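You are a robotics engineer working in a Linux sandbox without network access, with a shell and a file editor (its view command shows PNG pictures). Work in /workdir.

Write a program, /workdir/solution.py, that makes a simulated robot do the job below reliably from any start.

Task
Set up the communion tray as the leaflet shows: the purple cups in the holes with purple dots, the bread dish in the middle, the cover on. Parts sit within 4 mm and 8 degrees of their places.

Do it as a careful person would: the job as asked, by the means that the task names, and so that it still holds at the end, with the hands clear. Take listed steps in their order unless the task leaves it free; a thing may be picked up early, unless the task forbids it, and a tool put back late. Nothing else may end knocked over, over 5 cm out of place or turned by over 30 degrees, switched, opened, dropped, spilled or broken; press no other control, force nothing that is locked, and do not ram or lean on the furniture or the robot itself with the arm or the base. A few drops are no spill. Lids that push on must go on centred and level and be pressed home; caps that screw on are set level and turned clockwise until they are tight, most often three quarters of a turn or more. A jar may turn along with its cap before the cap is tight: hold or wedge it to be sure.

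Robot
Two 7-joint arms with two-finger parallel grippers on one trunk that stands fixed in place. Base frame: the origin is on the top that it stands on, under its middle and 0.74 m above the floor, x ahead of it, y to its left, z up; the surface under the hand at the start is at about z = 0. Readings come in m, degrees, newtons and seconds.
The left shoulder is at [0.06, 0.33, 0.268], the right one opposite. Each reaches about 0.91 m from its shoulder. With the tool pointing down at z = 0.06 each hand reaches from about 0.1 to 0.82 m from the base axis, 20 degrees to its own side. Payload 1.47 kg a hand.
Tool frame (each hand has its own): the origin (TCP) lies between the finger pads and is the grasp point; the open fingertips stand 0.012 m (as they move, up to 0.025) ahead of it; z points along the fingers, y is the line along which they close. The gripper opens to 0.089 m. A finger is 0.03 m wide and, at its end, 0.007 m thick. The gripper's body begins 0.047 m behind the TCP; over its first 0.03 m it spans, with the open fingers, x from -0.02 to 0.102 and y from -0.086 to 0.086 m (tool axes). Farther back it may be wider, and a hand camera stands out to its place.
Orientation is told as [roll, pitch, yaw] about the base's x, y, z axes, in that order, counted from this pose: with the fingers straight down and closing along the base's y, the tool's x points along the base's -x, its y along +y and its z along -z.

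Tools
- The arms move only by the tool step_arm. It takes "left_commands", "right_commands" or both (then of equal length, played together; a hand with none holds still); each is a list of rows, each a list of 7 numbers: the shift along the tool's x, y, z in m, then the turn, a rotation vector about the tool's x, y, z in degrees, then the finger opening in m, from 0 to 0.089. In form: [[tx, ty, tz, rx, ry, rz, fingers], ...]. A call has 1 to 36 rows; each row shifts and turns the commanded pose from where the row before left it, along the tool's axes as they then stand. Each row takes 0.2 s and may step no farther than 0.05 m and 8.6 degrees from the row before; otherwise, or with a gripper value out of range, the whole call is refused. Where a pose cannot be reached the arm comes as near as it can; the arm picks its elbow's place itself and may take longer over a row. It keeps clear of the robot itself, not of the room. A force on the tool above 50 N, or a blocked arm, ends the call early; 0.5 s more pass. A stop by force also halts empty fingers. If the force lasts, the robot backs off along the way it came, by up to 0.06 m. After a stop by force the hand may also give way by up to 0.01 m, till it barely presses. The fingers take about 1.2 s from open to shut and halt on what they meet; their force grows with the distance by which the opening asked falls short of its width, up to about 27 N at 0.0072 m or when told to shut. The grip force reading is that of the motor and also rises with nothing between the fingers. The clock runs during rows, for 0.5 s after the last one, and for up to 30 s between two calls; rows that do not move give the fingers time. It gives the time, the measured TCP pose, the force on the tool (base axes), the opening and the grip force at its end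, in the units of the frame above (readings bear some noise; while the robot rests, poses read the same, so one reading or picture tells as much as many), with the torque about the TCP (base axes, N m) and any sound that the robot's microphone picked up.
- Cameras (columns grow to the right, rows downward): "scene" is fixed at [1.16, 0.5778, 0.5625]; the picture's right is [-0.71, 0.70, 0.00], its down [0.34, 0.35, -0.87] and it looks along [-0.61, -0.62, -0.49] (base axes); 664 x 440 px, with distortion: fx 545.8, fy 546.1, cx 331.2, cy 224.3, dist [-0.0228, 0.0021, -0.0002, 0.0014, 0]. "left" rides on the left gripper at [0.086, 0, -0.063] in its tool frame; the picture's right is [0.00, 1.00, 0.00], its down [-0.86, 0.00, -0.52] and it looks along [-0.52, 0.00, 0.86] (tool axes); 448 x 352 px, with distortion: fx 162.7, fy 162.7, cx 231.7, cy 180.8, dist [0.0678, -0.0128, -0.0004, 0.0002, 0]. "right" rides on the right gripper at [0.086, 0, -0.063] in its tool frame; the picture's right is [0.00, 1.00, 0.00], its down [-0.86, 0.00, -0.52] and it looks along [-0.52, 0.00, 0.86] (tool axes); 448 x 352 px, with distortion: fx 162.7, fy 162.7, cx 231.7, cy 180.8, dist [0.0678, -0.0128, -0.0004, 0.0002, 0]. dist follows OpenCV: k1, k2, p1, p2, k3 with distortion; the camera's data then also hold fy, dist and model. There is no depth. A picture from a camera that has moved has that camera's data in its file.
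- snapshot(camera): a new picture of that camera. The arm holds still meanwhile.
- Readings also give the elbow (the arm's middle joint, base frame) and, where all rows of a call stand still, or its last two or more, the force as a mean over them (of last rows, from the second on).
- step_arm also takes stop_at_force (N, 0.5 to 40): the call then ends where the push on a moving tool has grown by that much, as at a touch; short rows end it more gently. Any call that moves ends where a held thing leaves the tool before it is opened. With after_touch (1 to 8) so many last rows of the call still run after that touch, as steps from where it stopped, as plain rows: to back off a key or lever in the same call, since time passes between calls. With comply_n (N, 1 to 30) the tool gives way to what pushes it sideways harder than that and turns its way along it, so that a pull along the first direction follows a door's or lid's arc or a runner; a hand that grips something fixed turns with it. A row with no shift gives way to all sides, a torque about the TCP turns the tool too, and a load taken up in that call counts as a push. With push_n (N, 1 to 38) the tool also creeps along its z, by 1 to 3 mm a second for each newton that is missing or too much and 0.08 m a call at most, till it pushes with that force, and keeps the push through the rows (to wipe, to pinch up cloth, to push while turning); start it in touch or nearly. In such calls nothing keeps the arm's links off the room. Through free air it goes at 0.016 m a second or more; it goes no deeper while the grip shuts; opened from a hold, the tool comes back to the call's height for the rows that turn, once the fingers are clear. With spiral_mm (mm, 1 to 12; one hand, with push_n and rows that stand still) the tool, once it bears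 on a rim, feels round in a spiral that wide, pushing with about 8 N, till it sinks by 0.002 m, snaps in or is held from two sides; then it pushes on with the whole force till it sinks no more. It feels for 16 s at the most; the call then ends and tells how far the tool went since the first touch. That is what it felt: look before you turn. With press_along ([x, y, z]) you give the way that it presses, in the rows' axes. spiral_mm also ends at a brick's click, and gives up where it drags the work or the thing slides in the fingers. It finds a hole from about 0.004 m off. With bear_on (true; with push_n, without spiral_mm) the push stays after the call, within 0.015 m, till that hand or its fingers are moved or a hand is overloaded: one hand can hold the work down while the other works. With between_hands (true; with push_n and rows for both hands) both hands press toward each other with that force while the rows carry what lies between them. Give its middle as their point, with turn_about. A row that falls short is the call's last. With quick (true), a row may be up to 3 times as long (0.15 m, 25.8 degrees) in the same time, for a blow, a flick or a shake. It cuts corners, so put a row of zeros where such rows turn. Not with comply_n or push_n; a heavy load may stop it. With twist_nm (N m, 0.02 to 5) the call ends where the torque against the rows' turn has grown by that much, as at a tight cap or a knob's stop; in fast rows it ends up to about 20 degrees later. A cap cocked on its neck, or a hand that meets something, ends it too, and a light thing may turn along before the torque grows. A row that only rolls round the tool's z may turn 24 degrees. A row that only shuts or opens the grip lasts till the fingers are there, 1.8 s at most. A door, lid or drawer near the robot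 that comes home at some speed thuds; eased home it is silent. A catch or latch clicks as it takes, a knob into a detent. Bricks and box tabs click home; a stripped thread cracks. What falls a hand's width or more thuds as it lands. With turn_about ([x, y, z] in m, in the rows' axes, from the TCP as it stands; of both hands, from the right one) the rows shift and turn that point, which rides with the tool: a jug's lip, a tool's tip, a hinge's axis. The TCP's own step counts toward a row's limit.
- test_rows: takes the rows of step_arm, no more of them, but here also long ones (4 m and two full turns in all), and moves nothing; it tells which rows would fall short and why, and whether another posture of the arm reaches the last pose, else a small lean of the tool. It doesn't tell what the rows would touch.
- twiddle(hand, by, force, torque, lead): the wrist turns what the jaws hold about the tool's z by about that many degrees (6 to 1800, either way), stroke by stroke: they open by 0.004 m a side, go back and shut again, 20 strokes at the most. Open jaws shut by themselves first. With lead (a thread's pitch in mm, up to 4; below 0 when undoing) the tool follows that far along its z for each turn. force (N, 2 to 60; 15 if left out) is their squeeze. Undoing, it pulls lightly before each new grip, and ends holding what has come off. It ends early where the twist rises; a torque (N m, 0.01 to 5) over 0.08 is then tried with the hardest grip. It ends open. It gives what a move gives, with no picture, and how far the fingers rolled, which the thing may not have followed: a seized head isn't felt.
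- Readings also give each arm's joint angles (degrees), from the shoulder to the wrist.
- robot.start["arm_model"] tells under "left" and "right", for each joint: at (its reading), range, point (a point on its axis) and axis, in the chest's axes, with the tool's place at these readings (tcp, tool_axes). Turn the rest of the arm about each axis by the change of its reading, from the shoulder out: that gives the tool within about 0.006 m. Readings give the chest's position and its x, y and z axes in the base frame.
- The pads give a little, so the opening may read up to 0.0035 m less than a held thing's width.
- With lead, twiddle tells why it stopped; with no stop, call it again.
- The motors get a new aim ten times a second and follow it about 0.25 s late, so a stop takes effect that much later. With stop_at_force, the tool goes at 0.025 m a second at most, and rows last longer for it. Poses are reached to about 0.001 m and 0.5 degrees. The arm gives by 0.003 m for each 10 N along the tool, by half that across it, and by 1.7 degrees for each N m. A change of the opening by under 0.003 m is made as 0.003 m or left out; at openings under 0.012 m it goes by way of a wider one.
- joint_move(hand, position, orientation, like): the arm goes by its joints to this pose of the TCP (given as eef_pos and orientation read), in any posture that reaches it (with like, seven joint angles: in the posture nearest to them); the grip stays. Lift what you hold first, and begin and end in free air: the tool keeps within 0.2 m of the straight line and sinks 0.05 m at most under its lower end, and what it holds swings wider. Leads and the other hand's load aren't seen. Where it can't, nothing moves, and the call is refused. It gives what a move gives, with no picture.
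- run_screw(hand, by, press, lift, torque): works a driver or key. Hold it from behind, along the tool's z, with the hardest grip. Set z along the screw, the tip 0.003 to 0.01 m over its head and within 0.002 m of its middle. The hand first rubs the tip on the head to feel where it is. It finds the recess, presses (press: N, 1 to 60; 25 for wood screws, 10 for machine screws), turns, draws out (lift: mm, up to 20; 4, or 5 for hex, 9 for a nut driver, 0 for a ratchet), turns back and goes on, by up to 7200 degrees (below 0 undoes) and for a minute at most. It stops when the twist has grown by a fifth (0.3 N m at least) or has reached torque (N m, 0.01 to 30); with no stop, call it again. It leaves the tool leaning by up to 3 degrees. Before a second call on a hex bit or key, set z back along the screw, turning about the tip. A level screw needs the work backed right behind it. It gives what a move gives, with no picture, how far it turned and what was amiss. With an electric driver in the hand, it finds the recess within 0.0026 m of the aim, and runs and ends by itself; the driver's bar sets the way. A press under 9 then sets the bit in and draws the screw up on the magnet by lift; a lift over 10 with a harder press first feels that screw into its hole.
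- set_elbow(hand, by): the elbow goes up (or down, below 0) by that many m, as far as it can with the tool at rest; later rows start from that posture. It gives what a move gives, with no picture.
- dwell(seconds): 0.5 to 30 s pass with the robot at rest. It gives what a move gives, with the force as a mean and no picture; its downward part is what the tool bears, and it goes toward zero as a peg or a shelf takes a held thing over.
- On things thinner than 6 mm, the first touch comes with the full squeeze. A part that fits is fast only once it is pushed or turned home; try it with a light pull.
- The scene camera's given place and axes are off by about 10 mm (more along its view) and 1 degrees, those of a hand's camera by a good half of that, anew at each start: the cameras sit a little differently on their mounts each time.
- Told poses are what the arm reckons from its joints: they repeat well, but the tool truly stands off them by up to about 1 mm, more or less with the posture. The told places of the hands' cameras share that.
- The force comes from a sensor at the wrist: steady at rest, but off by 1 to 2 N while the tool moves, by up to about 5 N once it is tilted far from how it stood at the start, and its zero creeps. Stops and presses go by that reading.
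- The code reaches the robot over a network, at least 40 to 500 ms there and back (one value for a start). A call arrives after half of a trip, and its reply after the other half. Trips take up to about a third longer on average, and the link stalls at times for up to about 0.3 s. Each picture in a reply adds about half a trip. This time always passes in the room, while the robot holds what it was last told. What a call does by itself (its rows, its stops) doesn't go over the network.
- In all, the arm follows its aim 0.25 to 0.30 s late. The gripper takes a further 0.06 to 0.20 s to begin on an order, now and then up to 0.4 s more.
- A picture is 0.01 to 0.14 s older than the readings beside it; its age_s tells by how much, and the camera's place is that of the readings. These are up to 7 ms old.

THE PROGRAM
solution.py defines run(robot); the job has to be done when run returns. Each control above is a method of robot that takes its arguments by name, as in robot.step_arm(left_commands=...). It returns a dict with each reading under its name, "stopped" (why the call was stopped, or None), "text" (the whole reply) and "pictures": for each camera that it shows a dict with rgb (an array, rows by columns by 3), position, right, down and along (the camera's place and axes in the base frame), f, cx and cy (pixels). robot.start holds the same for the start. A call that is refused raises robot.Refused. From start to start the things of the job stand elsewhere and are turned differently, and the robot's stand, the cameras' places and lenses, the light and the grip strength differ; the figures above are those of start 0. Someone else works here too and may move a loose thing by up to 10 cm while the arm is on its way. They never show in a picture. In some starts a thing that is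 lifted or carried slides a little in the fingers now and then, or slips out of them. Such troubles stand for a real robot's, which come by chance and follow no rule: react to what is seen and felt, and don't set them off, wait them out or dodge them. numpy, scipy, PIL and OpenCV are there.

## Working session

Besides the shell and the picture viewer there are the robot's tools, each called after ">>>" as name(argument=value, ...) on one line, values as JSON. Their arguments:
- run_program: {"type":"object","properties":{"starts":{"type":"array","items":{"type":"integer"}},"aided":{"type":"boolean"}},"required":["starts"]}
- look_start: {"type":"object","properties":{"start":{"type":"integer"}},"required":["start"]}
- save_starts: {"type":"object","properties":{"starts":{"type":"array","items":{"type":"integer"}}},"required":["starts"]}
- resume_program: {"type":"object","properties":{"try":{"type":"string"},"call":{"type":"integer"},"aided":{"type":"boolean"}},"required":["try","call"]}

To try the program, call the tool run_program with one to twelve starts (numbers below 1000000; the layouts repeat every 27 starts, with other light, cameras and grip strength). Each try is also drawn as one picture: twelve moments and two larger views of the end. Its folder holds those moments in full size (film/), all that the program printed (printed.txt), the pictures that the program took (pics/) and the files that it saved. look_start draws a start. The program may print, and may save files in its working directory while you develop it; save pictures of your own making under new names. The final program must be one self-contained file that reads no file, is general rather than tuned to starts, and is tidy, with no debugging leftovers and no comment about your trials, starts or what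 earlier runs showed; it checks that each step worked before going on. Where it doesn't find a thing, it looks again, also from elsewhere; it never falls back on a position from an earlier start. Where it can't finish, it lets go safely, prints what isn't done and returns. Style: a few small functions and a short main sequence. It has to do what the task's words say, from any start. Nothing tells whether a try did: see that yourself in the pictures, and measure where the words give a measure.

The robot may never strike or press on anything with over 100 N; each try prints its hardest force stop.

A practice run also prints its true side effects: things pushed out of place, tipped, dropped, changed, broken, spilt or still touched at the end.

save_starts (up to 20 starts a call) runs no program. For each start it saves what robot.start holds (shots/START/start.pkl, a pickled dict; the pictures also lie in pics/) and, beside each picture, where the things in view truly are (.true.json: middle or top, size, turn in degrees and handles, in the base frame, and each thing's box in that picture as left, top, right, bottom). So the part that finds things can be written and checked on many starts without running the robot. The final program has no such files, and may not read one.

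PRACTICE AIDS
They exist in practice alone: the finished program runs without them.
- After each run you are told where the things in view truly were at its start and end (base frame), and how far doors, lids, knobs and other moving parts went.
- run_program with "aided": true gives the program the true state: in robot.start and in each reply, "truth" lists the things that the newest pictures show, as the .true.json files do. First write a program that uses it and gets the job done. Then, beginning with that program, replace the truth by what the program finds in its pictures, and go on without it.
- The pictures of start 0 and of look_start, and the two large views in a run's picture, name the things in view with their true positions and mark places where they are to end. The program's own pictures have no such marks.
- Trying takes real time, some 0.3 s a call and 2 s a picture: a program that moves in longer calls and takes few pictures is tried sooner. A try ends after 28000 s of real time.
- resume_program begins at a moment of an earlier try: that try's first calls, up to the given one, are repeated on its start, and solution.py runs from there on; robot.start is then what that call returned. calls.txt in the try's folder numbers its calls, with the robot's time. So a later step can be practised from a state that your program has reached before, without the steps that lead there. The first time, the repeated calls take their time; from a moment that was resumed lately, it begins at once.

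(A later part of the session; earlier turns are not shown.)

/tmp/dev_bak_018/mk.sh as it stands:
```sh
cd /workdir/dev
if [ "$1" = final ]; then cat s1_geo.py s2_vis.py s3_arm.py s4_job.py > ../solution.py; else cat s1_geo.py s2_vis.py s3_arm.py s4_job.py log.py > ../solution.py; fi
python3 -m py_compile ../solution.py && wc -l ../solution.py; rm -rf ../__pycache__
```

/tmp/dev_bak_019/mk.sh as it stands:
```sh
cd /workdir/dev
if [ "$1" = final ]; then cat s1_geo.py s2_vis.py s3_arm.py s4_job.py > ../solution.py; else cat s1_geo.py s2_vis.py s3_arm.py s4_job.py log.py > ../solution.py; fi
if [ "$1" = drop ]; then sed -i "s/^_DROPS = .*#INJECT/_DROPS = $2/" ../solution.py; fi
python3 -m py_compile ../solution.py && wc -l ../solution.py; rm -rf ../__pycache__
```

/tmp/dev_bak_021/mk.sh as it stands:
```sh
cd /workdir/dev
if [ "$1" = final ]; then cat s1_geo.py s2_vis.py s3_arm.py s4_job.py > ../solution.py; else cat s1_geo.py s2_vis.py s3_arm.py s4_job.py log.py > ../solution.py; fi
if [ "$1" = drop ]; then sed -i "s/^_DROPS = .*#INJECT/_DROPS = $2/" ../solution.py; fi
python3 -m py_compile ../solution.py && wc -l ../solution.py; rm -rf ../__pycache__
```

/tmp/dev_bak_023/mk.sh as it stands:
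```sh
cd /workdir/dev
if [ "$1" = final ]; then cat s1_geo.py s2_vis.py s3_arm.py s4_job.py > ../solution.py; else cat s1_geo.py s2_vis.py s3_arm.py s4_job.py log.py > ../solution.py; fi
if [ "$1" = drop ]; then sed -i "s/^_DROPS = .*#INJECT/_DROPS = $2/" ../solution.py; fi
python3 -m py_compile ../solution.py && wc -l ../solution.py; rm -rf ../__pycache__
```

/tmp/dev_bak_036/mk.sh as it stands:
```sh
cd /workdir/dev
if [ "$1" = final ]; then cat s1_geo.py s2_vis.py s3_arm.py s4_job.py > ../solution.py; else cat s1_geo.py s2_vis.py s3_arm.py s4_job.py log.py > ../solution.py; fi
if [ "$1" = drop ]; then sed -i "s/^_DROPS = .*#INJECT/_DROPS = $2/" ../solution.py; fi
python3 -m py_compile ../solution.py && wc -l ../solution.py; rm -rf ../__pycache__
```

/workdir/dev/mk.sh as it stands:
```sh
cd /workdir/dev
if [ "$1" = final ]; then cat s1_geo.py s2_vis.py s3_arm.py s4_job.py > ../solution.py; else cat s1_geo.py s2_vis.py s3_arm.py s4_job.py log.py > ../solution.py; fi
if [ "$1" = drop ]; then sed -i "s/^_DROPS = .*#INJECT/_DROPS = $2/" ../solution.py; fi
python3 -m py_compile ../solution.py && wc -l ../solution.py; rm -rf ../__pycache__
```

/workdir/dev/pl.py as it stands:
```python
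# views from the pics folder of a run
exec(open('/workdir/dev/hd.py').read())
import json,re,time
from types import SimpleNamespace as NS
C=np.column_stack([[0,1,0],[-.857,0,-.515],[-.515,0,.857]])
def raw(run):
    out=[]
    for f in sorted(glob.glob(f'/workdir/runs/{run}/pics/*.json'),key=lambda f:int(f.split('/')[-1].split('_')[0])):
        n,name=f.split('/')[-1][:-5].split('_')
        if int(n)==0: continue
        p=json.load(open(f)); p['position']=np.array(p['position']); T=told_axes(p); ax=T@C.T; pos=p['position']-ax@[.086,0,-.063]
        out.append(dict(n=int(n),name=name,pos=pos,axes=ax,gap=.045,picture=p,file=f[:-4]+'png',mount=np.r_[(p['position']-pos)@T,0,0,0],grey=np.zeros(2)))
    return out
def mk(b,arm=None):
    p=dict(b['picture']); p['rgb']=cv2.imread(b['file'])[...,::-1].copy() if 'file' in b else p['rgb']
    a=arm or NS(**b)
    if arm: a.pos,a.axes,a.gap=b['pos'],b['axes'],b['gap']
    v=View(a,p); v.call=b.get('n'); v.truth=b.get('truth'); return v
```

>>> run_program(starts=[1025,1001,1004,1007,1010,1013,1016])

```text
start 1025: the program ran to its end; ended at 825 s after 602 calls; force stops 0; side effects: none; picture: runs/037_start1025/film.png
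truly, at the start (base frame, m): communion tray middle [0.446, -0.035, 0.014], turned 3.0 degrees; cup insert middle [0.43, -0.399, 0.015], turned -93.0 degrees; communion cup middle [0.653, -0.26, 0.025], turned 92.0 degrees; communion cup middle [0.651, -0.193, 0.025], turned 92.0 degrees; communion cup middle [0.704, -0.32, 0.013], turned 123.0 degrees; communion cup middle [0.564, -0.281, 0.025], turned 3.0 degrees; communion cup middle [0.587, -0.195, 0.025], turned 92.0 degrees; communion cup middle [0.451, -0.249, 0.025], turned 87.0 degrees; communion cup middle [0.664, 0.351, 0.025], turned -90.0 degrees; communion cup middle [0.603, 0.376, 0.025], turned -73.0 degrees; communion cup middle [0.676, 0.163, 0.025], turned 83.0 degrees; communion cup middle [0.589, 0.15, 0.025], turned 93.0 degrees; communion cup middle [0.585, 0.217, 0.025], turned 93.0 degrees; communion cup middle [0.584, 0.319, 0.025], turned 139.0 degrees; bread dish middle [0.678, -0.439, 0.02], turned -82.0 degrees; tray cover middle [0.405, 0.328, 0.057], turned -105.0 degrees
truly, at the end (base frame, m): communion tray middle [0.446, -0.034, 0.014], turned 3.0 degrees; tray cover middle [0.446, -0.035, 0.073], turned 90.0 degrees; drain board middle [0.514, -0.297, 0.003], turned 92.0 degrees; drain board middle [0.508, 0.246, 0.003], turned 93.0 degrees
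Not as planned: the cup is not between the fingers.
Not as planned: the cover does not go into its place.
Not as planned: the cover does not go into its place.
The tray is set up.

start 1001: the program ran to its end; ended at 1060 s after 586 calls; force stops 0; side effects: none; picture: runs/037_start1001/film.png
truly, at the start (base frame, m): communion tray middle [0.519, -0.028, 0.014], turned 104.0 degrees; cup insert middle [0.452, -0.306, 0.015], turned 89.0 degrees; communion cup middle [0.654, -0.276, 0.025], turned 89.0 degrees; communion cup middle [0.655, -0.209, 0.025], turned 89.0 degrees; communion cup middle [0.72, -0.341, 0.013], turned 106.0 degrees; communion cup middle [0.509, -0.434, 0.025], turned 135.0 degrees; communion cup middle [0.576, -0.225, 0.025], turned -180.0 degrees; communion cup middle [0.583, -0.352, 0.025], turned -7.0 degrees; communion cup middle [0.62, 0.347, 0.025], turned 93.0 degrees; communion cup middle [0.699, 0.175, 0.019], turned 108.0 degrees; communion cup middle [0.666, 0.269, 0.025], turned -43.0 degrees; communion cup middle [0.579, 0.146, 0.025], turned 87.0 degrees; communion cup middle [0.59, 0.23, 0.025], turned -179.0 degrees; communion cup middle [0.587, 0.279, 0.025], turned 87.0 degrees; bread dish middle [0.646, -0.458, 0.02], turned -144.0 degrees; tray cover middle [0.446, 0.255, 0.058], turned 87.0 degrees
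truly, at the end (base frame, m): communion tray middle [0.519, -0.028, 0.014], turned 104.0 degrees; tray cover middle [0.52, -0.03, 0.073], turned -90.0 degrees; drain board middle [0.514, -0.307, 0.003], turned 89.0 degrees; drain board middle [0.509, 0.251, 0.003], turned 87.0 degrees
Not as planned: the cup is not where it was.
Not as planned: the cup is not where it was.
The tray is set up.

start 1004: the program ran to its end; ended at 736 s after 543 calls; force stops 0; side effects: none; picture: runs/037_start1004/film.png
truly, at the start (base frame, m): communion tray middle [0.521, -0.054, 0.014], turned 85.0 degrees; cup insert middle [0.463, -0.348, 0.015], turned 90.0 degrees; communion cup middle [0.649, -0.37, 0.025], turned -1.0 degrees; communion cup middle [0.692, -0.284, 0.025], turned 137.0 degrees; communion cup middle [0.697, -0.489, 0.019], turned -131.0 degrees; communion cup middle [0.601, -0.381, 0.025], turned 90.0 degrees; communion cup middle [0.534, -0.518, 0.013], turned 20.0 degrees; communion cup middle [0.601, -0.315, 0.025], turned 90.0 degrees; communion cup middle [0.671, 0.333, 0.025], turned -43.0 degrees; communion cup middle [0.692, 0.231, 0.025], turned 1.0 degrees; communion cup middle [0.52, 0.329, 0.025], turned 161.0 degrees; communion cup middle [0.622, 0.132, 0.025], turned -100.0 degrees; communion cup middle [0.609, 0.18, 0.025], turned 91.0 degrees; communion cup middle [0.595, 0.229, 0.025], turned -94.0 degrees; bread dish middle [0.63, -0.448, 0.022], turned 90.0 degrees; tray cover middle [0.444, 0.18, 0.058], turned -174.0 degrees
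truly, at the end (base frame, m): communion tray middle [0.521, -0.054, 0.014], turned 85.0 degrees; tray cover middle [0.521, -0.055, 0.073], turned 90.0 degrees; drain board middle [0.525, -0.348, 0.003], turned 90.0 degrees; drain board middle [0.532, 0.211, 0.003], turned 91.0 degrees
Not as planned: the cup is not where it was.
The tray is set up.

start 1007: the program ran to its end; ended at 613 s after 454 calls; force stops 0; side effects: none; picture: runs/037_start1007/film.png
truly, at the start (base frame, m): communion tray middle [0.444, -0.017, 0.014], turned 90.0 degrees; cup insert middle [0.463, -0.298, 0.015], turned 90.0 degrees; communion cup middle [0.539, -0.469, 0.019], turned -97.0 degrees; communion cup middle [0.679, -0.266, 0.025], turned 56.0 degrees; communion cup middle [0.628, -0.336, 0.025], turned -171.0 degrees; communion cup middle [0.489, -0.423, 0.025], turned -172.0 degrees; communion cup middle [0.615, -0.212, 0.025], turned -1.0 degrees; communion cup middle [0.601, -0.265, 0.025], turned 90.0 degrees; communion cup middle [0.652, 0.324, 0.025], turned 66.0 degrees; communion cup middle [0.665, 0.138, 0.025], turned 90.0 degrees; communion cup middle [0.496, 0.156, 0.025], turned 62.0 degrees; communion cup middle [0.601, 0.138, 0.025], turned 90.0 degrees; communion cup middle [0.601, 0.205, 0.025], turned 90.0 degrees; communion cup middle [0.601, 0.271, 0.025], turned 90.0 degrees; bread dish middle [0.658, -0.45, 0.019], turned 35.0 degrees; tray cover middle [0.424, 0.303, 0.058], turned 178.0 degrees
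truly, at the end (base frame, m): communion tray middle [0.444, -0.017, 0.014], turned 90.0 degrees; tray cover middle [0.445, -0.019, 0.073], turned 90.0 degrees; drain board middle [0.525, -0.298, 0.003], turned 90.0 degrees; drain board middle [0.525, 0.238, 0.003], turned 90.0 degrees
The tray is set up.

start 1010: the program ran to its end; ended at 1010 s after 571 calls; force stops 0; side effects: none; picture: runs/037_start1010/film.png
truly, at the start (base frame, m): communion tray middle [0.457, -0.04, 0.014], turned 85.0 degrees; cup insert middle [0.441, -0.26, 0.015], turned 87.0 degrees; communion cup middle [0.614, -0.231, 0.025], turned -57.0 degrees; communion cup middle [0.69, -0.272, 0.025], turned 17.0 degrees; communion cup middle [0.562, -0.448, 0.025], turned 23.0 degrees; communion cup middle [0.605, -0.36, 0.025], turned 87.0 degrees; communion cup middle [0.681, -0.362, 0.025], turned -41.0 degrees; communion cup middle [0.608, -0.294, 0.025], turned 87.0 degrees; communion cup middle [0.679, 0.223, 0.025], turned -1.0 degrees; communion cup middle [0.603, 0.363, 0.025], turned 15.0 degrees; communion cup middle [0.661, 0.373, 0.025], turned 33.0 degrees; communion cup middle [0.65, 0.143, 0.025], turned -108.0 degrees; communion cup middle [0.597, 0.213, 0.025], turned 87.0 degrees; communion cup middle [0.601, 0.279, 0.025], turned 87.0 degrees; bread dish middle [0.676, -0.462, 0.022], turned -53.0 degrees; tray cover middle [0.46, 0.253, 0.058], turned 87.0 degrees
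truly, at the end (base frame, m): communion tray middle [0.457, -0.04, 0.014], turned 85.0 degrees; tray cover middle [0.458, -0.041, 0.073], turned -90.0 degrees; drain board middle [0.531, -0.319, 0.003], turned 87.0 degrees; drain board middle [0.523, 0.25, 0.003], turned 87.0 degrees
Not as planned: the cup is not where it was.
Not as planned: the cup is not between the fingers.
The tray is set up.

start 1013: the program ran to its end; ended at 1032 s after 623 calls; force stops 0; side effects: none; picture: runs/037_start1013/film.png
truly, at the start (base frame, m): communion tray middle [0.511, -0.033, 0.014], turned 96.0 degrees; cup insert middle [0.415, -0.368, 0.015], turned 107.0 degrees; communion cup middle [0.726, -0.376, 0.012], turned -96.0 degrees; communion cup middle [0.673, -0.198, 0.025], turned 81.0 degrees; communion cup middle [0.661, -0.287, 0.025], turned -85.0 degrees; communion cup middle [0.601, -0.331, 0.025], turned 90.0 degrees; communion cup middle [0.601, -0.198, 0.025], turned 90.0 degrees; communion cup middle [0.601, -0.265, 0.025], turned 90.0 degrees; communion cup middle [0.731, 0.325, 0.012], turned 98.0 degrees; communion cup middle [0.651, 0.134, 0.025], turned 87.0 degrees; communion cup middle [0.682, 0.27, 0.025], turned -88.0 degrees; communion cup middle [0.593, 0.148, 0.025], turned -147.0 degrees; communion cup middle [0.591, 0.204, 0.025], turned 87.0 degrees; communion cup middle [0.606, 0.262, 0.025], turned -31.0 degrees; bread dish middle [0.584, -0.446, 0.02], turned 51.0 degrees; tray cover middle [0.441, 0.323, 0.058], turned -92.0 degrees
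truly, at the end (base frame, m): communion tray middle [0.511, -0.033, 0.014], turned 96.0 degrees; tray cover middle [0.512, -0.034, 0.073], turned 90.0 degrees; drain board middle [0.525, -0.298, 0.003], turned 90.0 degrees; drain board middle [0.517, 0.241, 0.003], turned 87.0 degrees
Not as planned: the cup is not where it was.
Not as planned: the cup is not where it was.
The tray is set up.

start 1016: the program ran to its end; ended at 668 s after 497 calls; force stops 0; side effects: none; picture: runs/037_start1016/film.png
truly, at the start (base frame, m): communion tray middle [0.456, -0.077, 0.014], turned 90.0 degrees; cup insert middle [0.442, -0.394, 0.015], turned 72.0 degrees; communion cup middle [0.665, -0.315, 0.025], turned 90.0 degrees; communion cup middle [0.665, -0.248, 0.025], turned 90.0 degrees; communion cup middle [0.665, -0.381, 0.025], turned 90.0 degrees; communion cup middle [0.601, -0.381, 0.025], turned 90.0 degrees; communion cup middle [0.601, -0.248, 0.025], turned 90.0 degrees; communion cup middle [0.601, -0.315, 0.025], turned 90.0 degrees; communion cup middle [0.667, 0.141, 0.025], turned -92.0 degrees; communion cup middle [0.681, 0.196, 0.025], turned 81.0 degrees; communion cup middle [0.643, 0.313, 0.025], turned -13.0 degrees; communion cup middle [0.522, 0.094, 0.025], turned -72.0 degrees; communion cup middle [0.606, 0.178, 0.025], turned 96.0 degrees; communion cup middle [0.599, 0.243, 0.025], turned 96.0 degrees; bread dish middle [0.682, -0.491, 0.021], turned -137.0 degrees; tray cover middle [0.441, 0.268, 0.058], turned -170.0 degrees
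truly, at the end (base frame, m): communion tray middle [0.456, -0.077, 0.014], turned 90.0 degrees; tray cover middle [0.456, -0.078, 0.073], turned 90.0 degrees; drain board middle [0.525, -0.348, 0.003], turned 90.0 degrees; drain board middle [0.527, 0.203, 0.003], turned 96.0 degrees
Not as planned: the cup is not where it was.
The tray is set up.
```

```bash
cd /workdir; cat dev/last.py; python3 dev/last.py 037_start1025 037_start1001 037_start1004 037_start1007; cp v/a.png v/a1.png; python3 dev/last.py 037_start1010 037_start1013 037_start1016; cp v/a.png v/a2.png; cat dev/probe.py
```

```text
# the last pictures of the open tray and of the covered tray, for unaided runs
exec(open('/workdir/dev/pl.py').read())
ims=[]
for run in sys.argv[1:]:
    R=raw(run); 
    # the last check of the tray: three pictures in a row with different yaws
    yaw=[bearing(-b['axes'][:,0])%360 for b in R]
    k=max(i for i in range(2,len(R)) if abs((yaw[i-1]-yaw[i-2])%360-70)<5 or abs((yaw[i-2]-yaw[i-1])%360-70)<5 if abs(abs(yaw[i]-yaw[i-1])-140)<6)
    c=np.mean([R[i]['pos']+.02*R[i]['axes'][:,0] for i in (k-2,k-1,k)],0)*FLAT+.03*UP
    row=[]
    for i in (k-2,k-1,k,len(R)-1):
        v=mk(R[i]); u=np.round(v.project(c)).astype(int)
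        im=np.pad(v.picture['rgb'][...,::-1],((100,100),(100,100),(0,0)))[u[1]+5:u[1]+195,u[0]+5:u[0]+195]
        im=cv2.resize(im,(340,340),interpolation=cv2.INTER_CUBIC).copy(); cv2.putText(im,run[4:]+' #'+str(R[i]['n']),(4,16),0,.5,(0,0,255),1); row.append(im)
    ims.append(np.hstack(row))
cv2.imwrite('/workdir/v/a.png',np.vstack(ims))
import numpy as np


def run(robot):
    T = {}
    for cam in ('left', 'scene'):
        for o in robot.snapshot(camera=cam)['truth']: T[o['name'], tuple(o['centre'])] = o
    T = list(T.values()); get = lambda n: [o for o in T if n in o['name']]
    ins, tray, cups = get('insert')[0], get('n tray')[0], get('n cup'); c = np.array(ins['centre'][:2])
    H = [c + .07 * np.array([np.cos(a), np.sin(a)]) for a in np.radians(ins['yaw'] + 30 * np.arange(12))]
    off = lambda o, p: round(1000 * float(np.linalg.norm(np.subtract(o['centre'][:2], p[:2]))), 1)
    print(len(cups), 'cups off', max(min(off(o, h) for h in H) for o in cups), 'tilt', max(o['tilt'] for o in cups), 'z', max(o['centre'][2] for o in cups),
          '| dish', [(off(o, c), o['tilt'], o['centre'][2]) for o in get('dish')], '| insert', ins['yaw'], ins['tilt'], off(ins, tray['centre']),
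          '| cover', [(off(o, tray['centre']), o['tilt'], o['yaw'], o['centre'][2]) for o in get('cover')])
```

View /workdir/v/a1.png

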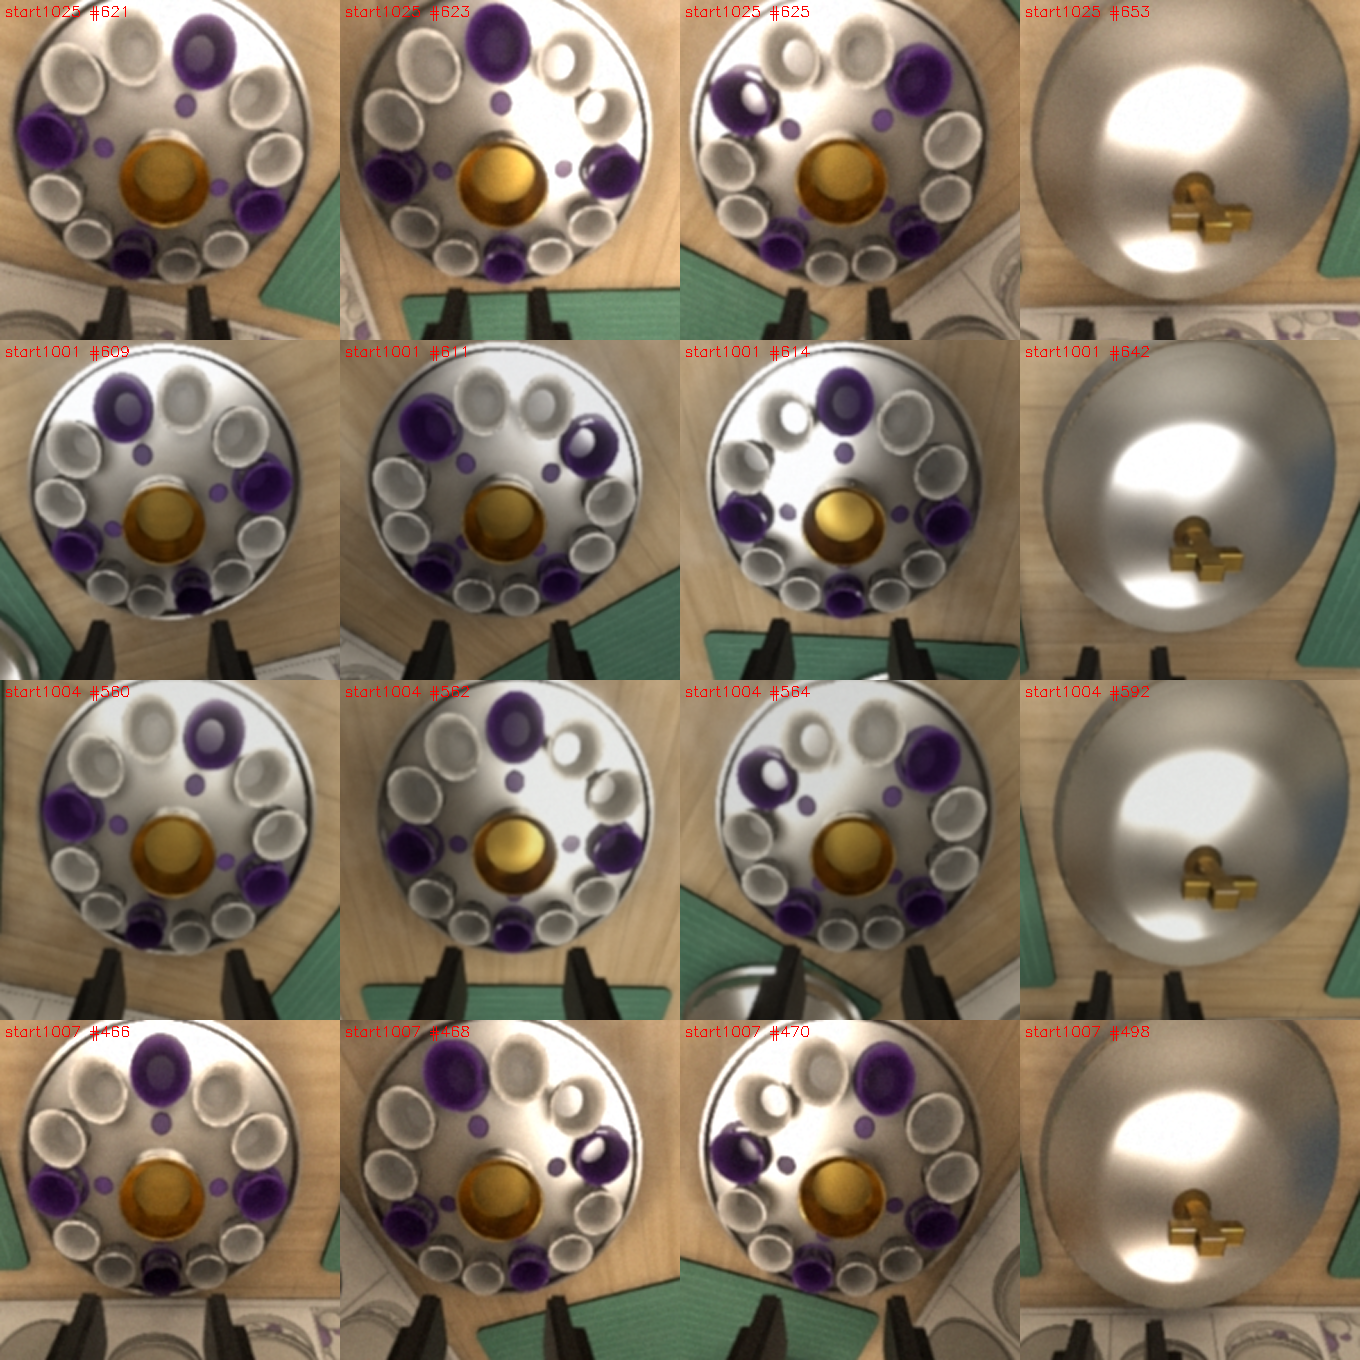

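View /workdir/v/a2.png

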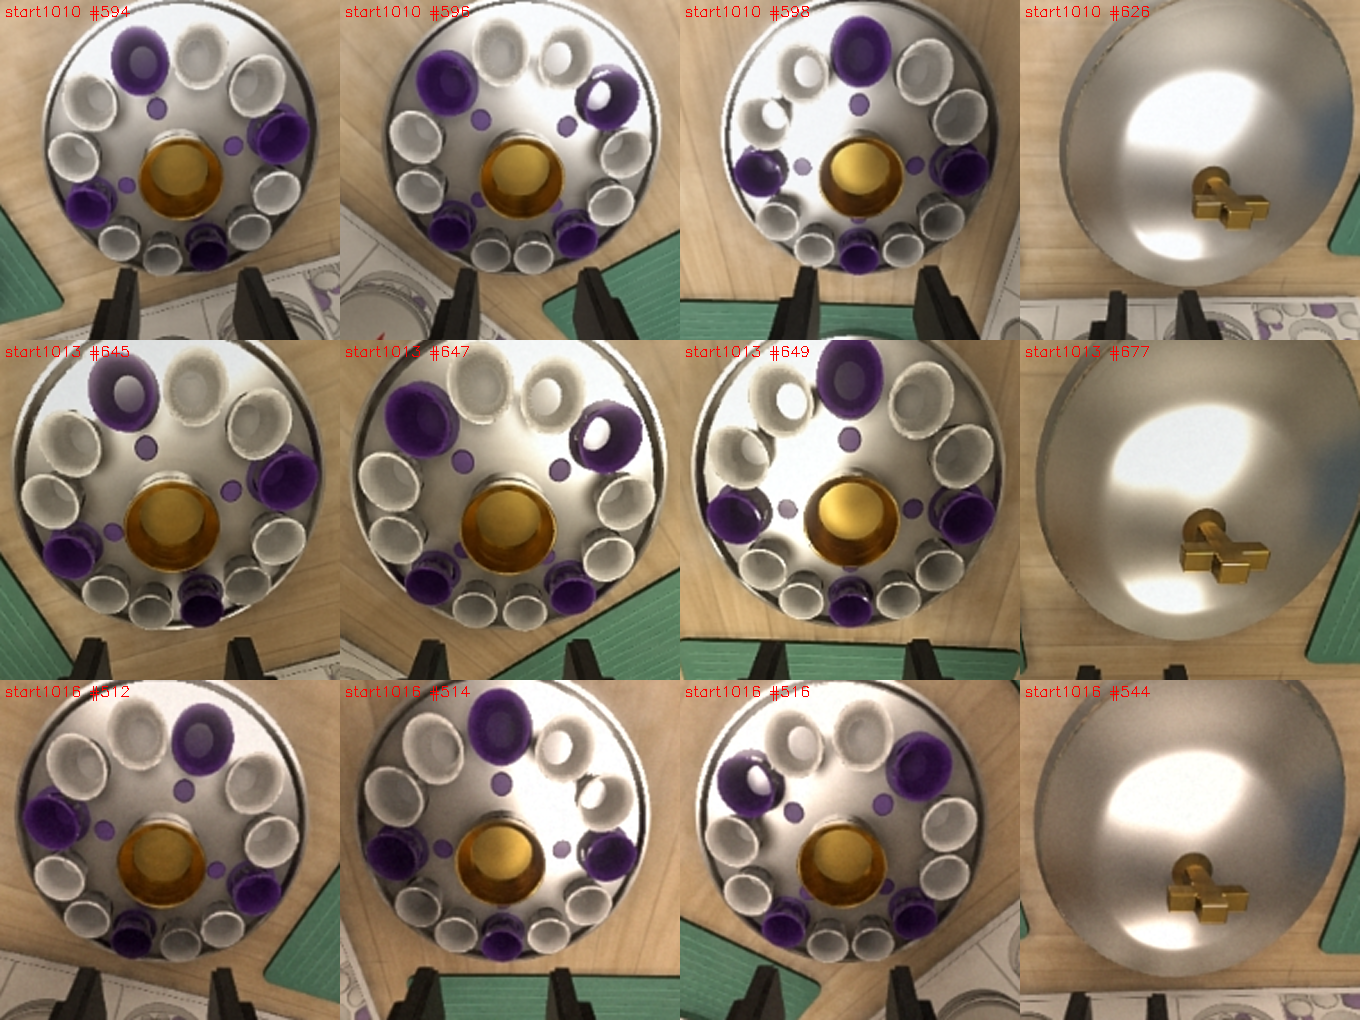

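```bash
cd /workdir; sh dev/mk.sh; tail -135 runs/037_start1025/calls.txt | awk '{printf "%s:%s ", $1, substr($4,1,4)} END {print ""}'; ls runs/037_start1025/pics | tail -5
```

```text
1316 ../solution.py
468:step 469:step 470:step 471:snap 472:step 473:step 474:step 475:step 476:step 477:snap 478:step 479:step 480:snap 481:step 482:snap 483:step 484:snap 485:step 486:snap 487:step 488:snap 489:step 490:snap 491:step 492:snap 493:step 494:snap 495:step 496:snap 497:step 498:snap 499:step 500:step 501:snap 502:step 503:step 504:step 505:step 506:step 507:step 508:snap 509:step 510:step 511:step 512:step 513:step 514:step 515:step 516:step 517:step 518:step 519:step 520:snap 521:step 522:snap 523:step 524:snap 525:step 526:snap 527:step 528:snap 529:step 530:snap 531:step 532:snap 533:step 534:snap 535:step 536:snap 537:step 538:snap 539:step 540:step 541:snap 542:step 543:step 544:step 545:step 546:step 547:step 548:snap 549:step 550:step 551:step 552:step 553:step 554:step 555:step 556:step 557:step 558:step 559:step 560:snap 561:step 562:snap 563:step 564:snap 565:step 566:snap 567:step 568:snap 569:step 570:snap 571:step 572:snap 573:step 574:snap 575:step 576:snap 577:step 578:snap 579:step 580:step 581:snap 582:step 583:step 584:step 585:step 586:step 587:step 588:snap 589:step 590:step 591:step 592:step 593:step 594:step 595:snap 596:step 597:snap 598:step 599:snap 600:step 601:snap 602:step 
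649_left.png
651_left.json
651_left.png
653_left.json
653_left.png
```

>>> run_program(starts=[1025], aided=true)

```text
start 1025: the program ran to its end; ended at 610 s after 463 calls; force stops 0; side effects: none; picture: runs/038_start1025/film.png
truly, at the start (base frame, m): communion tray middle [0.446, -0.035, 0.014], turned 3.0 degrees; cup insert middle [0.43, -0.399, 0.015], turned -93.0 degrees; communion cup middle [0.653, -0.26, 0.025], turned 92.0 degrees; communion cup middle [0.651, -0.193, 0.025], turned 92.0 degrees; communion cup middle [0.704, -0.32, 0.013], turned 123.0 degrees; communion cup middle [0.564, -0.281, 0.025], turned 3.0 degrees; communion cup middle [0.587, -0.195, 0.025], turned 92.0 degrees; communion cup middle [0.451, -0.249, 0.025], turned 87.0 degrees; communion cup middle [0.664, 0.351, 0.025], turned -90.0 degrees; communion cup middle [0.603, 0.376, 0.025], turned -73.0 degrees; communion cup middle [0.676, 0.163, 0.025], turned 83.0 degrees; communion cup middle [0.589, 0.15, 0.025], turned 93.0 degrees; communion cup middle [0.585, 0.217, 0.025], turned 93.0 degrees; communion cup middle [0.584, 0.319, 0.025], turned 139.0 degrees; bread dish middle [0.678, -0.439, 0.02], turned -82.0 degrees; tray cover middle [0.405, 0.328, 0.057], turned -105.0 degrees
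truly, at the end (base frame, m): communion tray middle [0.446, -0.035, 0.014], turned 3.0 degrees; tray cover middle [0.447, -0.033, 0.073], turned 90.0 degrees; drain board middle [0.514, -0.297, 0.003], turned 92.0 degrees; drain board middle [0.508, 0.246, 0.003], turned 93.0 degrees
The tray is set up.
```

```bash
cd /workdir; cat > solution.py <<'EOF'
import numpy as np


def run(robot):
    s = robot.start
    print('tcp', s['left_eef_pos'], s['left_orientation'], s['left_finger_gap'], s['left_ft_force'], s.get('stopped'))
    for cam in ('left',):
        for o in robot.snapshot(camera=cam)['truth']:
            if 'cover' in o['name'] or 'tray' in o['name'] or 'insert' in o['name']: print(o['name'], o['centre'], o['tilt'], o['yaw'])
EOF
```

```text
(no output)
```

>>> resume_program(try="037_start1025", call=508, aided=true)

```text
start 1025: the program ran to its end; ended at 682 s after 1 calls; force stops 0; side effects: communion cover is still touched; picture: runs/039_start1025/film.png
truly, at the start (base frame, m): communion tray middle [0.446, -0.035, 0.014], turned 3.0 degrees; cup insert middle [0.43, -0.399, 0.015], turned -93.0 degrees; communion cup middle [0.653, -0.26, 0.025], turned 92.0 degrees; communion cup middle [0.651, -0.193, 0.025], turned 92.0 degrees; communion cup middle [0.704, -0.32, 0.013], turned 123.0 degrees; communion cup middle [0.564, -0.281, 0.025], turned 3.0 degrees; communion cup middle [0.587, -0.195, 0.025], turned 92.0 degrees; communion cup middle [0.451, -0.249, 0.025], turned 87.0 degrees; communion cup middle [0.664, 0.351, 0.025], turned -90.0 degrees; communion cup middle [0.603, 0.376, 0.025], turned -73.0 degrees; communion cup middle [0.676, 0.163, 0.025], turned 83.0 degrees; communion cup middle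 [0.589, 0.15, 0.025], turned 93.0 degrees; communion cup middle [0.585, 0.217, 0.025], turned 93.0 degrees; communion cup middle [0.584, 0.319, 0.025], turned 139.0 degrees; bread dish middle [0.678, -0.439, 0.02], turned -82.0 degrees; tray cover middle [0.405, 0.328, 0.057], turned -105.0 degrees
truly, at the end (base frame, m): communion tray middle [0.446, -0.035, 0.014], turned 3.0 degrees; cup insert middle [0.447, -0.035, 0.027], turned -90.0 degrees; communion cup middle [0.509, -0.069, 0.023], turned 162.0 degrees; communion cup middle [0.448, -0.105, 0.023], turned 69.0 degrees; communion cup middle [0.412, -0.095, 0.023], turned 93.0 degrees; communion cup middle [0.481, -0.095, 0.023], turned 93.0 degrees; tray cover middle [0.446, -0.035, 0.091], turned 90.0 degrees; leaflet middle [0.216, -0.03, 0.133], turned 90.0 degrees; drain board middle [0.514, -0.297, 0.003], turned 92.0 degrees; drain board middle [0.508, 0.246, 0.003], turned 93.0 degrees
tcp [0.4465, -0.0351, 0.1395] [0.1, 3.5, 90.1] 0.0096 [0.0, 0.1, -2.0] None
communion tray [0.446, -0.035, 0.014] 0 3.0
cup insert [0.447, -0.035, 0.027] 0 -90.0
tray cover [0.446, -0.035, 0.091] 3 90.0
```

>>> resume_program(try="037_start1025", call=511, aided=true)

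```text
start 1025: the program ran to its end; ended at 686 s after 1 calls; force stops 0; side effects: communion cover is still touched; picture: runs/040_start1025/film.png
truly, at the start (base frame, m): communion tray middle [0.446, -0.035, 0.014], turned 3.0 degrees; cup insert middle [0.43, -0.399, 0.015], turned -93.0 degrees; communion cup middle [0.653, -0.26, 0.025], turned 92.0 degrees; communion cup middle [0.651, -0.193, 0.025], turned 92.0 degrees; communion cup middle [0.704, -0.32, 0.013], turned 123.0 degrees; communion cup middle [0.564, -0.281, 0.025], turned 3.0 degrees; communion cup middle [0.587, -0.195, 0.025], turned 92.0 degrees; communion cup middle [0.451, -0.249, 0.025], turned 87.0 degrees; communion cup middle [0.664, 0.351, 0.025], turned -90.0 degrees; communion cup middle [0.603, 0.376, 0.025], turned -73.0 degrees; communion cup middle [0.676, 0.163, 0.025], turned 83.0 degrees; communion cup middle [0.589, 0.15, 0.025], turned 93.0 degrees; communion cup middle [0.585, 0.217, 0.025], turned 93.0 degrees; communion cup middle [0.584, 0.319, 0.025], turned 139.0 degrees; bread dish middle [0.678, -0.439, 0.02], turned -82.0 degrees; tray cover middle [0.405, 0.328, 0.057], turned -105.0 degrees
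truly, at the end (base frame, m): communion tray middle [0.446, -0.035, 0.014], turned 3.0 degrees; tray cover middle [0.446, -0.034, 0.073], turned 90.0 degrees; leaflet middle [0.216, -0.03, 0.133], turned 90.0 degrees; drain board middle [0.514, -0.297, 0.003], turned 92.0 degrees; drain board middle [0.508, 0.246, 0.003], turned 93.0 degrees
tcp [0.4459, -0.0363, 0.1214] [-0.2, 1.7, 90.1] 0.0096 [0.0, -0.1, -1.8] stopped in row 4 (left hand): the force on the tool changed by as much as was asked; the commanded pose now lies on the row's line, as far along as the tool got
communion tray [0.446, -0.035, 0.014] 0 3.0
cup insert [0.447, -0.035, 0.027] 0 -90.0
tray cover [0.446, -0.034, 0.073] 0 90.0
```

>>> resume_program(try="037_start1025", call=548, aided=true)

```text
start 1025: the program ran to its end; ended at 743 s after 1 calls; force stops 0; side effects: communion cover is still touched; picture: runs/041_start1025/film.png
truly, at the start (base frame, m): communion tray middle [0.446, -0.035, 0.014], turned 3.0 degrees; cup insert middle [0.43, -0.399, 0.015], turned -93.0 degrees; communion cup middle [0.653, -0.26, 0.025], turned 92.0 degrees; communion cup middle [0.651, -0.193, 0.025], turned 92.0 degrees; communion cup middle [0.704, -0.32, 0.013], turned 123.0 degrees; communion cup middle [0.564, -0.281, 0.025], turned 3.0 degrees; communion cup middle [0.587, -0.195, 0.025], turned 92.0 degrees; communion cup middle [0.451, -0.249, 0.025], turned 87.0 degrees; communion cup middle [0.664, 0.351, 0.025], turned -90.0 degrees; communion cup middle [0.603, 0.376, 0.025], turned -73.0 degrees; communion cup middle [0.676, 0.163, 0.025], turned 83.0 degrees; communion cup middle [0.589, 0.15, 0.025], turned 93.0 degrees; communion cup middle [0.585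, 0.217, 0.025], turned 93.0 degrees; communion cup middle [0.584, 0.319, 0.025], turned 139.0 degrees; bread dish middle [0.678, -0.439, 0.02], turned -82.0 degrees; tray cover middle [0.405, 0.328, 0.057], turned -105.0 degrees
truly, at the end (base frame, m): communion tray middle [0.446, -0.035, 0.014], turned 3.0 degrees; cup insert middle [0.447, -0.035, 0.027], turned -90.0 degrees; communion cup middle [0.509, -0.069, 0.023], turned 162.0 degrees; communion cup middle [0.448, -0.104, 0.023], turned 69.0 degrees; communion cup middle [0.412, -0.095, 0.023], turned 93.0 degrees; communion cup middle [0.481, -0.095, 0.023], turned 93.0 degrees; tray cover middle [0.446, -0.036, 0.097], turned 90.0 degrees; leaflet middle [0.216, -0.03, 0.133], turned 90.0 degrees; drain board middle [0.514, -0.297, 0.003], turned 92.0 degrees; drain board middle [0.508, 0.246, 0.003], turned 93.0 degrees
tcp [0.4456, -0.0357, 0.1398] [-0.2, 1.3, 90.2] 0.0096 [-0.1, -0.1, -2.0] None
communion tray [0.446, -0.035, 0.014] 0 3.0
cup insert [0.447, -0.035, 0.027] 0 -90.0
tray cover [0.446, -0.036, 0.097] 1 90.0
```

>>> resume_program(try="037_start1025", call=551, aided=true)

```text
start 1025: the program ran to its end; ended at 746 s after 1 calls; force stops 0; side effects: communion cover is still touched; picture: runs/042_start1025/film.png
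truly, at the start (base frame, m): communion tray middle [0.446, -0.035, 0.014], turned 3.0 degrees; cup insert middle [0.43, -0.399, 0.015], turned -93.0 degrees; communion cup middle [0.653, -0.26, 0.025], turned 92.0 degrees; communion cup middle [0.651, -0.193, 0.025], turned 92.0 degrees; communion cup middle [0.704, -0.32, 0.013], turned 123.0 degrees; communion cup middle [0.564, -0.281, 0.025], turned 3.0 degrees; communion cup middle [0.587, -0.195, 0.025], turned 92.0 degrees; communion cup middle [0.451, -0.249, 0.025], turned 87.0 degrees; communion cup middle [0.664, 0.351, 0.025], turned -90.0 degrees; communion cup middle [0.603, 0.376, 0.025], turned -73.0 degrees; communion cup middle [0.676, 0.163, 0.025], turned 83.0 degrees; communion cup middle [0.589, 0.15, 0.025], turned 93.0 degrees; communion cup middle [0.585, 0.217, 0.025], turned 93.0 degrees; communion cup middle [0.584, 0.319, 0.025], turned 139.0 degrees; bread dish middle [0.678, -0.439, 0.02], turned -82.0 degrees; tray cover middle [0.405, 0.328, 0.057], turned -105.0 degrees
truly, at the end (base frame, m): communion tray middle [0.446, -0.035, 0.014], turned 3.0 degrees; tray cover middle [0.447, -0.035, 0.073], turned 90.0 degrees; leaflet middle [0.216, -0.03, 0.133], turned 90.0 degrees; drain board middle [0.514, -0.297, 0.003], turned 92.0 degrees; drain board middle [0.508, 0.246, 0.003], turned 93.0 degrees
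tcp [0.4465, -0.0336, 0.116] [-0.4, 2.0, 89.9] 0.0096 [-0.1, -0.3, -1.5] stopped in row 5 (left hand): the force on the tool changed by as much as was asked; the commanded pose now lies on the row's line, as far along as the tool got
communion tray [0.446, -0.035, 0.014] 0 3.0
cup insert [0.447, -0.035, 0.027] 0 -90.0
tray cover [0.447, -0.035, 0.073] 0 90.0
```

```bash
cd /workdir; sh dev/mk.sh final; cat dev/pl.py; echo ------; cat dev/pl2.py; ls dev; ls runs | awk -F_ '{print $1}' | uniq -c | tr '\n' ' '; grep -h "check_grip.*cover" runs/0{1,2,3}*/log.txt | cut -c1-150 | tail -50
```

```text
1195 ../solution.py
# views from the pics folder of a run
exec(open('/workdir/dev/hd.py').read())
import json,re,time
from types import SimpleNamespace as NS
C=np.column_stack([[0,1,0],[-.857,0,-.515],[-.515,0,.857]])
def raw(run):
    out=[]
    for f in sorted(glob.glob(f'/workdir/runs/{run}/pics/*.json'),key=lambda f:int(f.split('/')[-1].split('_')[0])):
        n,name=f.split('/')[-1][:-5].split('_')
        if int(n)==0: continue
        p=json.load(open(f)); p['position']=np.array(p['position']); T=told_axes(p); ax=T@C.T; pos=p['position']-ax@[.086,0,-.063]
        out.append(dict(n=int(n),name=name,pos=pos,axes=ax,gap=.045,picture=p,file=f[:-4]+'png',mount=np.r_[(p['position']-pos)@T,0,0,0],grey=np.zeros(2)))
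    return out
def mk(b,arm=None):
    p=dict(b['picture']); p['rgb']=cv2.imread(b['file'])[...,::-1].copy() if 'file' in b else p['rgb']
    a=arm or NS(**b)
    if arm: a.pos,a.axes,a.gap=b['pos'],b['axes'],b['gap']
    v=View(a,p); v.call=b.get('n'); v.truth=b.get('truth'); return v
------
# views with truth from a light log and the pics folder
exec(open('/workdir/dev/pl.py').read())
def shots(run):
    L=pickle.load(open(f'/workdir/runs/{run}/log.pkl','rb')); R=raw(run); st=dict(L[0][2]); M={}; B={}; k=0
    for i,(name,a,out) in enumerate(L[1:],1):
        if name=='snapshot':
            b=R[k]; k+=1; h=a['camera']; assert b['name']==h
            pos=np.array(st[h+'_eef_pos']); ax=Rotation.from_euler('xyz',st[h+'_orientation'],degrees=True).as_matrix()@DOWN_TOOL
            assert length(pos-b['pos'])<.02,(i,pos,b['pos'])
            b.update(pos=pos,axes=ax,gap=st[h+'_finger_gap'],mount=M[h][0],grey=M[h][1],truth=out.get('truth'),n=i); B[i]=b
        elif name=='mount': M[a]=out
        else: st.update(out)
    return B
def overlay(v,parts,zoom=2):
    im=cv2.resize(v.picture['rgb'][...,::-1],None,fx=zoom,fy=zoom,interpolation=cv2.INTER_CUBIC).copy()
    for p,c in zip(parts,((0,0,255),(0,255,0),(255,0,0),(0,255,255))*9):
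        uv,n,w=v.trace(p,p.lines(v.eye))
        for q in uv[w>0]: cv2.circle(im,tuple(np.round((q+.5)*zoom).astype(int).tolist()),1,c,-1)
    return im
def tile(ims,cols):
    ims=ims+[0*ims[0]]*(-len(ims)%cols); cv2.imwrite('/workdir/v/a.png',np.vstack([np.hstack(ims[i:i+cols]) for i in range(0,len(ims),cols)]))
arm.py
base.py
cases19.pkl
cases20.pkl
core.py
covers.pkl
d1.npy
det.pkl
dv.py
ed.py
exp.py
exp2.py
fin.py
fk.py
g0.py
geo.py
hd.py
joints.pkl
last.py
lay.py
log.py
mk.sh
mounts.pkl
old_s4.py
p1.py
picks.pkl
pl.py
pl2.py
probe.py
probe2.py
s1_geo.py
s2_vis.py
s3_arm.py
s4_job.py
sheet.py
st.py
t1.py
t10.py
t2.py
t3.py
t4.py
t5.py
t6.py
t7.py
t8.py
t9.py
table19.pkl
u1.py
u10.py
u11.py
u12.py
u13.py
u14.py
u15.py
u16.py
u17.py
u18.py
u19.py
u2.py
u20.py
u21.py
u22.py
u23.py
u24.py
u25.py
u26.py
u27.py
u28.py
u29.py
u3.py
u30.py
u31.py
u32.py
u33.py
u34.py
u35.py
u36.py
u37.py
u38.py
u39.py
u4.py
u40.py
u41.py
u42.py
u43.py
u44.py
u5.py
u6.py
u7.py
u8.py
u9.py
vis.py
vis2.py
      1 003       1 004       1 005       1 006       4 007       2 008       4 009       1 010       2 011       4 012       8 013       1 014       6 015       3 016       1 017      10 018      10 019       6 020       6 021       7 022       7 023       1 024       1 025       1 026       1 027       1 028       1 029       1 030       1 031       1 032       1 033       1 034       1 035       4 036       7 037       1 038       1 039       1 040       1 041       1 042  710.6 #670   check_grip.fit [[v669] M] -> <gold cover [ 0.5288 -0.0106  0.0911] t2 b-90 d[-0.2  1.5 -0.9] t0 y-90.0>
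 769.8 #723   check_grip.fit [[v722] M] -> <gold cover [ 0.5436 -0.0222  0.0945] t0 b90 d[ 0.6 -0.2  0.5] t1 y90.0>
 538.7 #541   check_grip.fit [[v540] M] -> <gold cover [ 0.459  -0.035   0.0937] t1 b-85 d[-0.9  1.   1.7] t1 y-90.0>
 540.4 #554   check_grip.fit [[v553] M] -> <gold cover [ 0.4648 -0.0489  0.0942] t0 b-90 d[0.8 0.1 2.2] t1 y90.0>
1033.7 #934   check_grip.fit [[v933] M] -> <gold cover [ 0.5421 -0.0153  0.0931] t1 b-89 d[0.2 0.8 1.1] t1 y-90.0>
 596.1 #540   check_grip.fit [[v539] M] -> <gold cover [ 0.4613 -0.0377  0.0936] t1 b90 d[0.2 1.4 2.6] t1 y90.0>
 838.4 #775   check_grip.fit [[v774] M] -> <gold cover [ 0.4442 -0.0158  0.0939] t1 b-91 d[0.1 0.1 0.9] t3 y90.0>
2014.4 #1777   check_grip.fit [[v1776] M] -> <gold cover [ 0.4492 -0.0755  0.0922] t1 b90 d[ 1.1  2.6 -1.8] t1 y90.0>
1978.6 #1845   check_grip.fit [[v1844] M] -> <gold cover [ 0.5223 -0.0234  0.0944] t0 b89 d[1.3 1.6 2.4] t1 y90.0>
1475.5 #1240   check_grip.fit [[v1239] M] -> <gold cover [ 0.531  -0.0126  0.0942] t2 b-90 d[ 0.9 -0.4  2.2] t2 y-90.0>
1846.7 #1557   check_grip.fit [[v1556] M] -> <gold cover [ 0.5382 -0.0232  0.0948] t1 b-90 d[ 0.3 -0.2  2.8] t1 y-90.0>
2144.2 #1914   check_grip.fit [[v1913] M] -> <gold cover [ 0.5126 -0.0253  0.0939] t0 b-90 d[-4.4  1.8  0.9] t5 y-90.0>
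2144.2 #1914   check_grip.best_fit [[v1913] [<gold cover [ 0.5124 -0.0268  0.0939] t0 b-90 d[-4.6  0.2  0.9] t5 y-90.0> <gold cover [ 0.5128 -0.0271  
2161.1 #1746   check_grip.fit [[v1745] M] -> <gold cover [ 0.4608 -0.0392  0.0929] t1 b90 d[-0.2  1.8  2.9] t1 y90.0>
 785.0 #747   check_grip.fit [[v746] M] -> <gold cover [ 0.4645 -0.0065  0.095 ] t1 b-89 d[-0.5  0.6  4. ] t1 y-90.0>
 804.6 #782   check_grip.fit [[v781] M] -> <gold cover [ 0.5118 -0.0308  0.089 ] t1 b-90 d[0.8 1.3 2. ] t0 y90.0>
1465.9 #1107   check_grip.fit [[v1106] M] -> <gold cover [ 0.5355 -0.0271  0.0921] t0 b90 d[0.5 0.9 1.1] t0 y90.0>
 740.5 #756   check_grip.fit [[v755] M] -> <gold cover [ 0.5176 -0.0263  0.0932] t0 b-90 d[-0.3  1.7  1.2] t1 y-90.0>
 898.5 #679   check_grip.fit [[v678] M] -> <gold cover [ 0.5202 -0.0548  0.093 ] t1 b-91 d[ 0.3 -0.7  2. ] t1 y90.0>
 801.5 #639   check_grip.fit [[v638] M] -> <gold cover [ 0.5387 -0.0388  0.0945] t1 b-90 d[-0.2  0.3  2.5] t1 y-90.0>
 582.1 #555   check_grip.fit [[v554] M] -> <gold cover [ 0.4495 -0.0759  0.0943] t1 b92 d[0.5 0.1 2.3] t0 y90.0>
 739.0 #664   check_grip.fit [[v663] M] -> <gold cover [ 0.5294 -0.0099  0.0873] t1 b-90 d[0.3 0.2 2.3] t1 y-90.0>
 667.1 #675   check_grip.fit [[v674] M] -> <gold cover [ 0.4953 -0.0254  0.0923] t1 b-90 d[ 0.3 -0.4  1.3] t2 y-90.0>
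 966.4 #810   check_grip.fit [[v809] M] -> <gold cover [ 0.4439 -0.0354  0.0946] t2 b-91 d[-1.   0.8  1.6] t2 y90.0>
 719.2 #634   check_grip.fit [[v633] M] -> <gold cover [ 0.443  -0.0141  0.0927] t1 b-91 d[ 0.   0.9 -0.3] t1 y90.0>
 589.9 #582   check_grip.fit [[v581] M] -> <gold cover [ 0.4468 -0.0369  0.0933] t1 b-92 d[ 0.8 -1.8  2.3] t3 y90.0>
```

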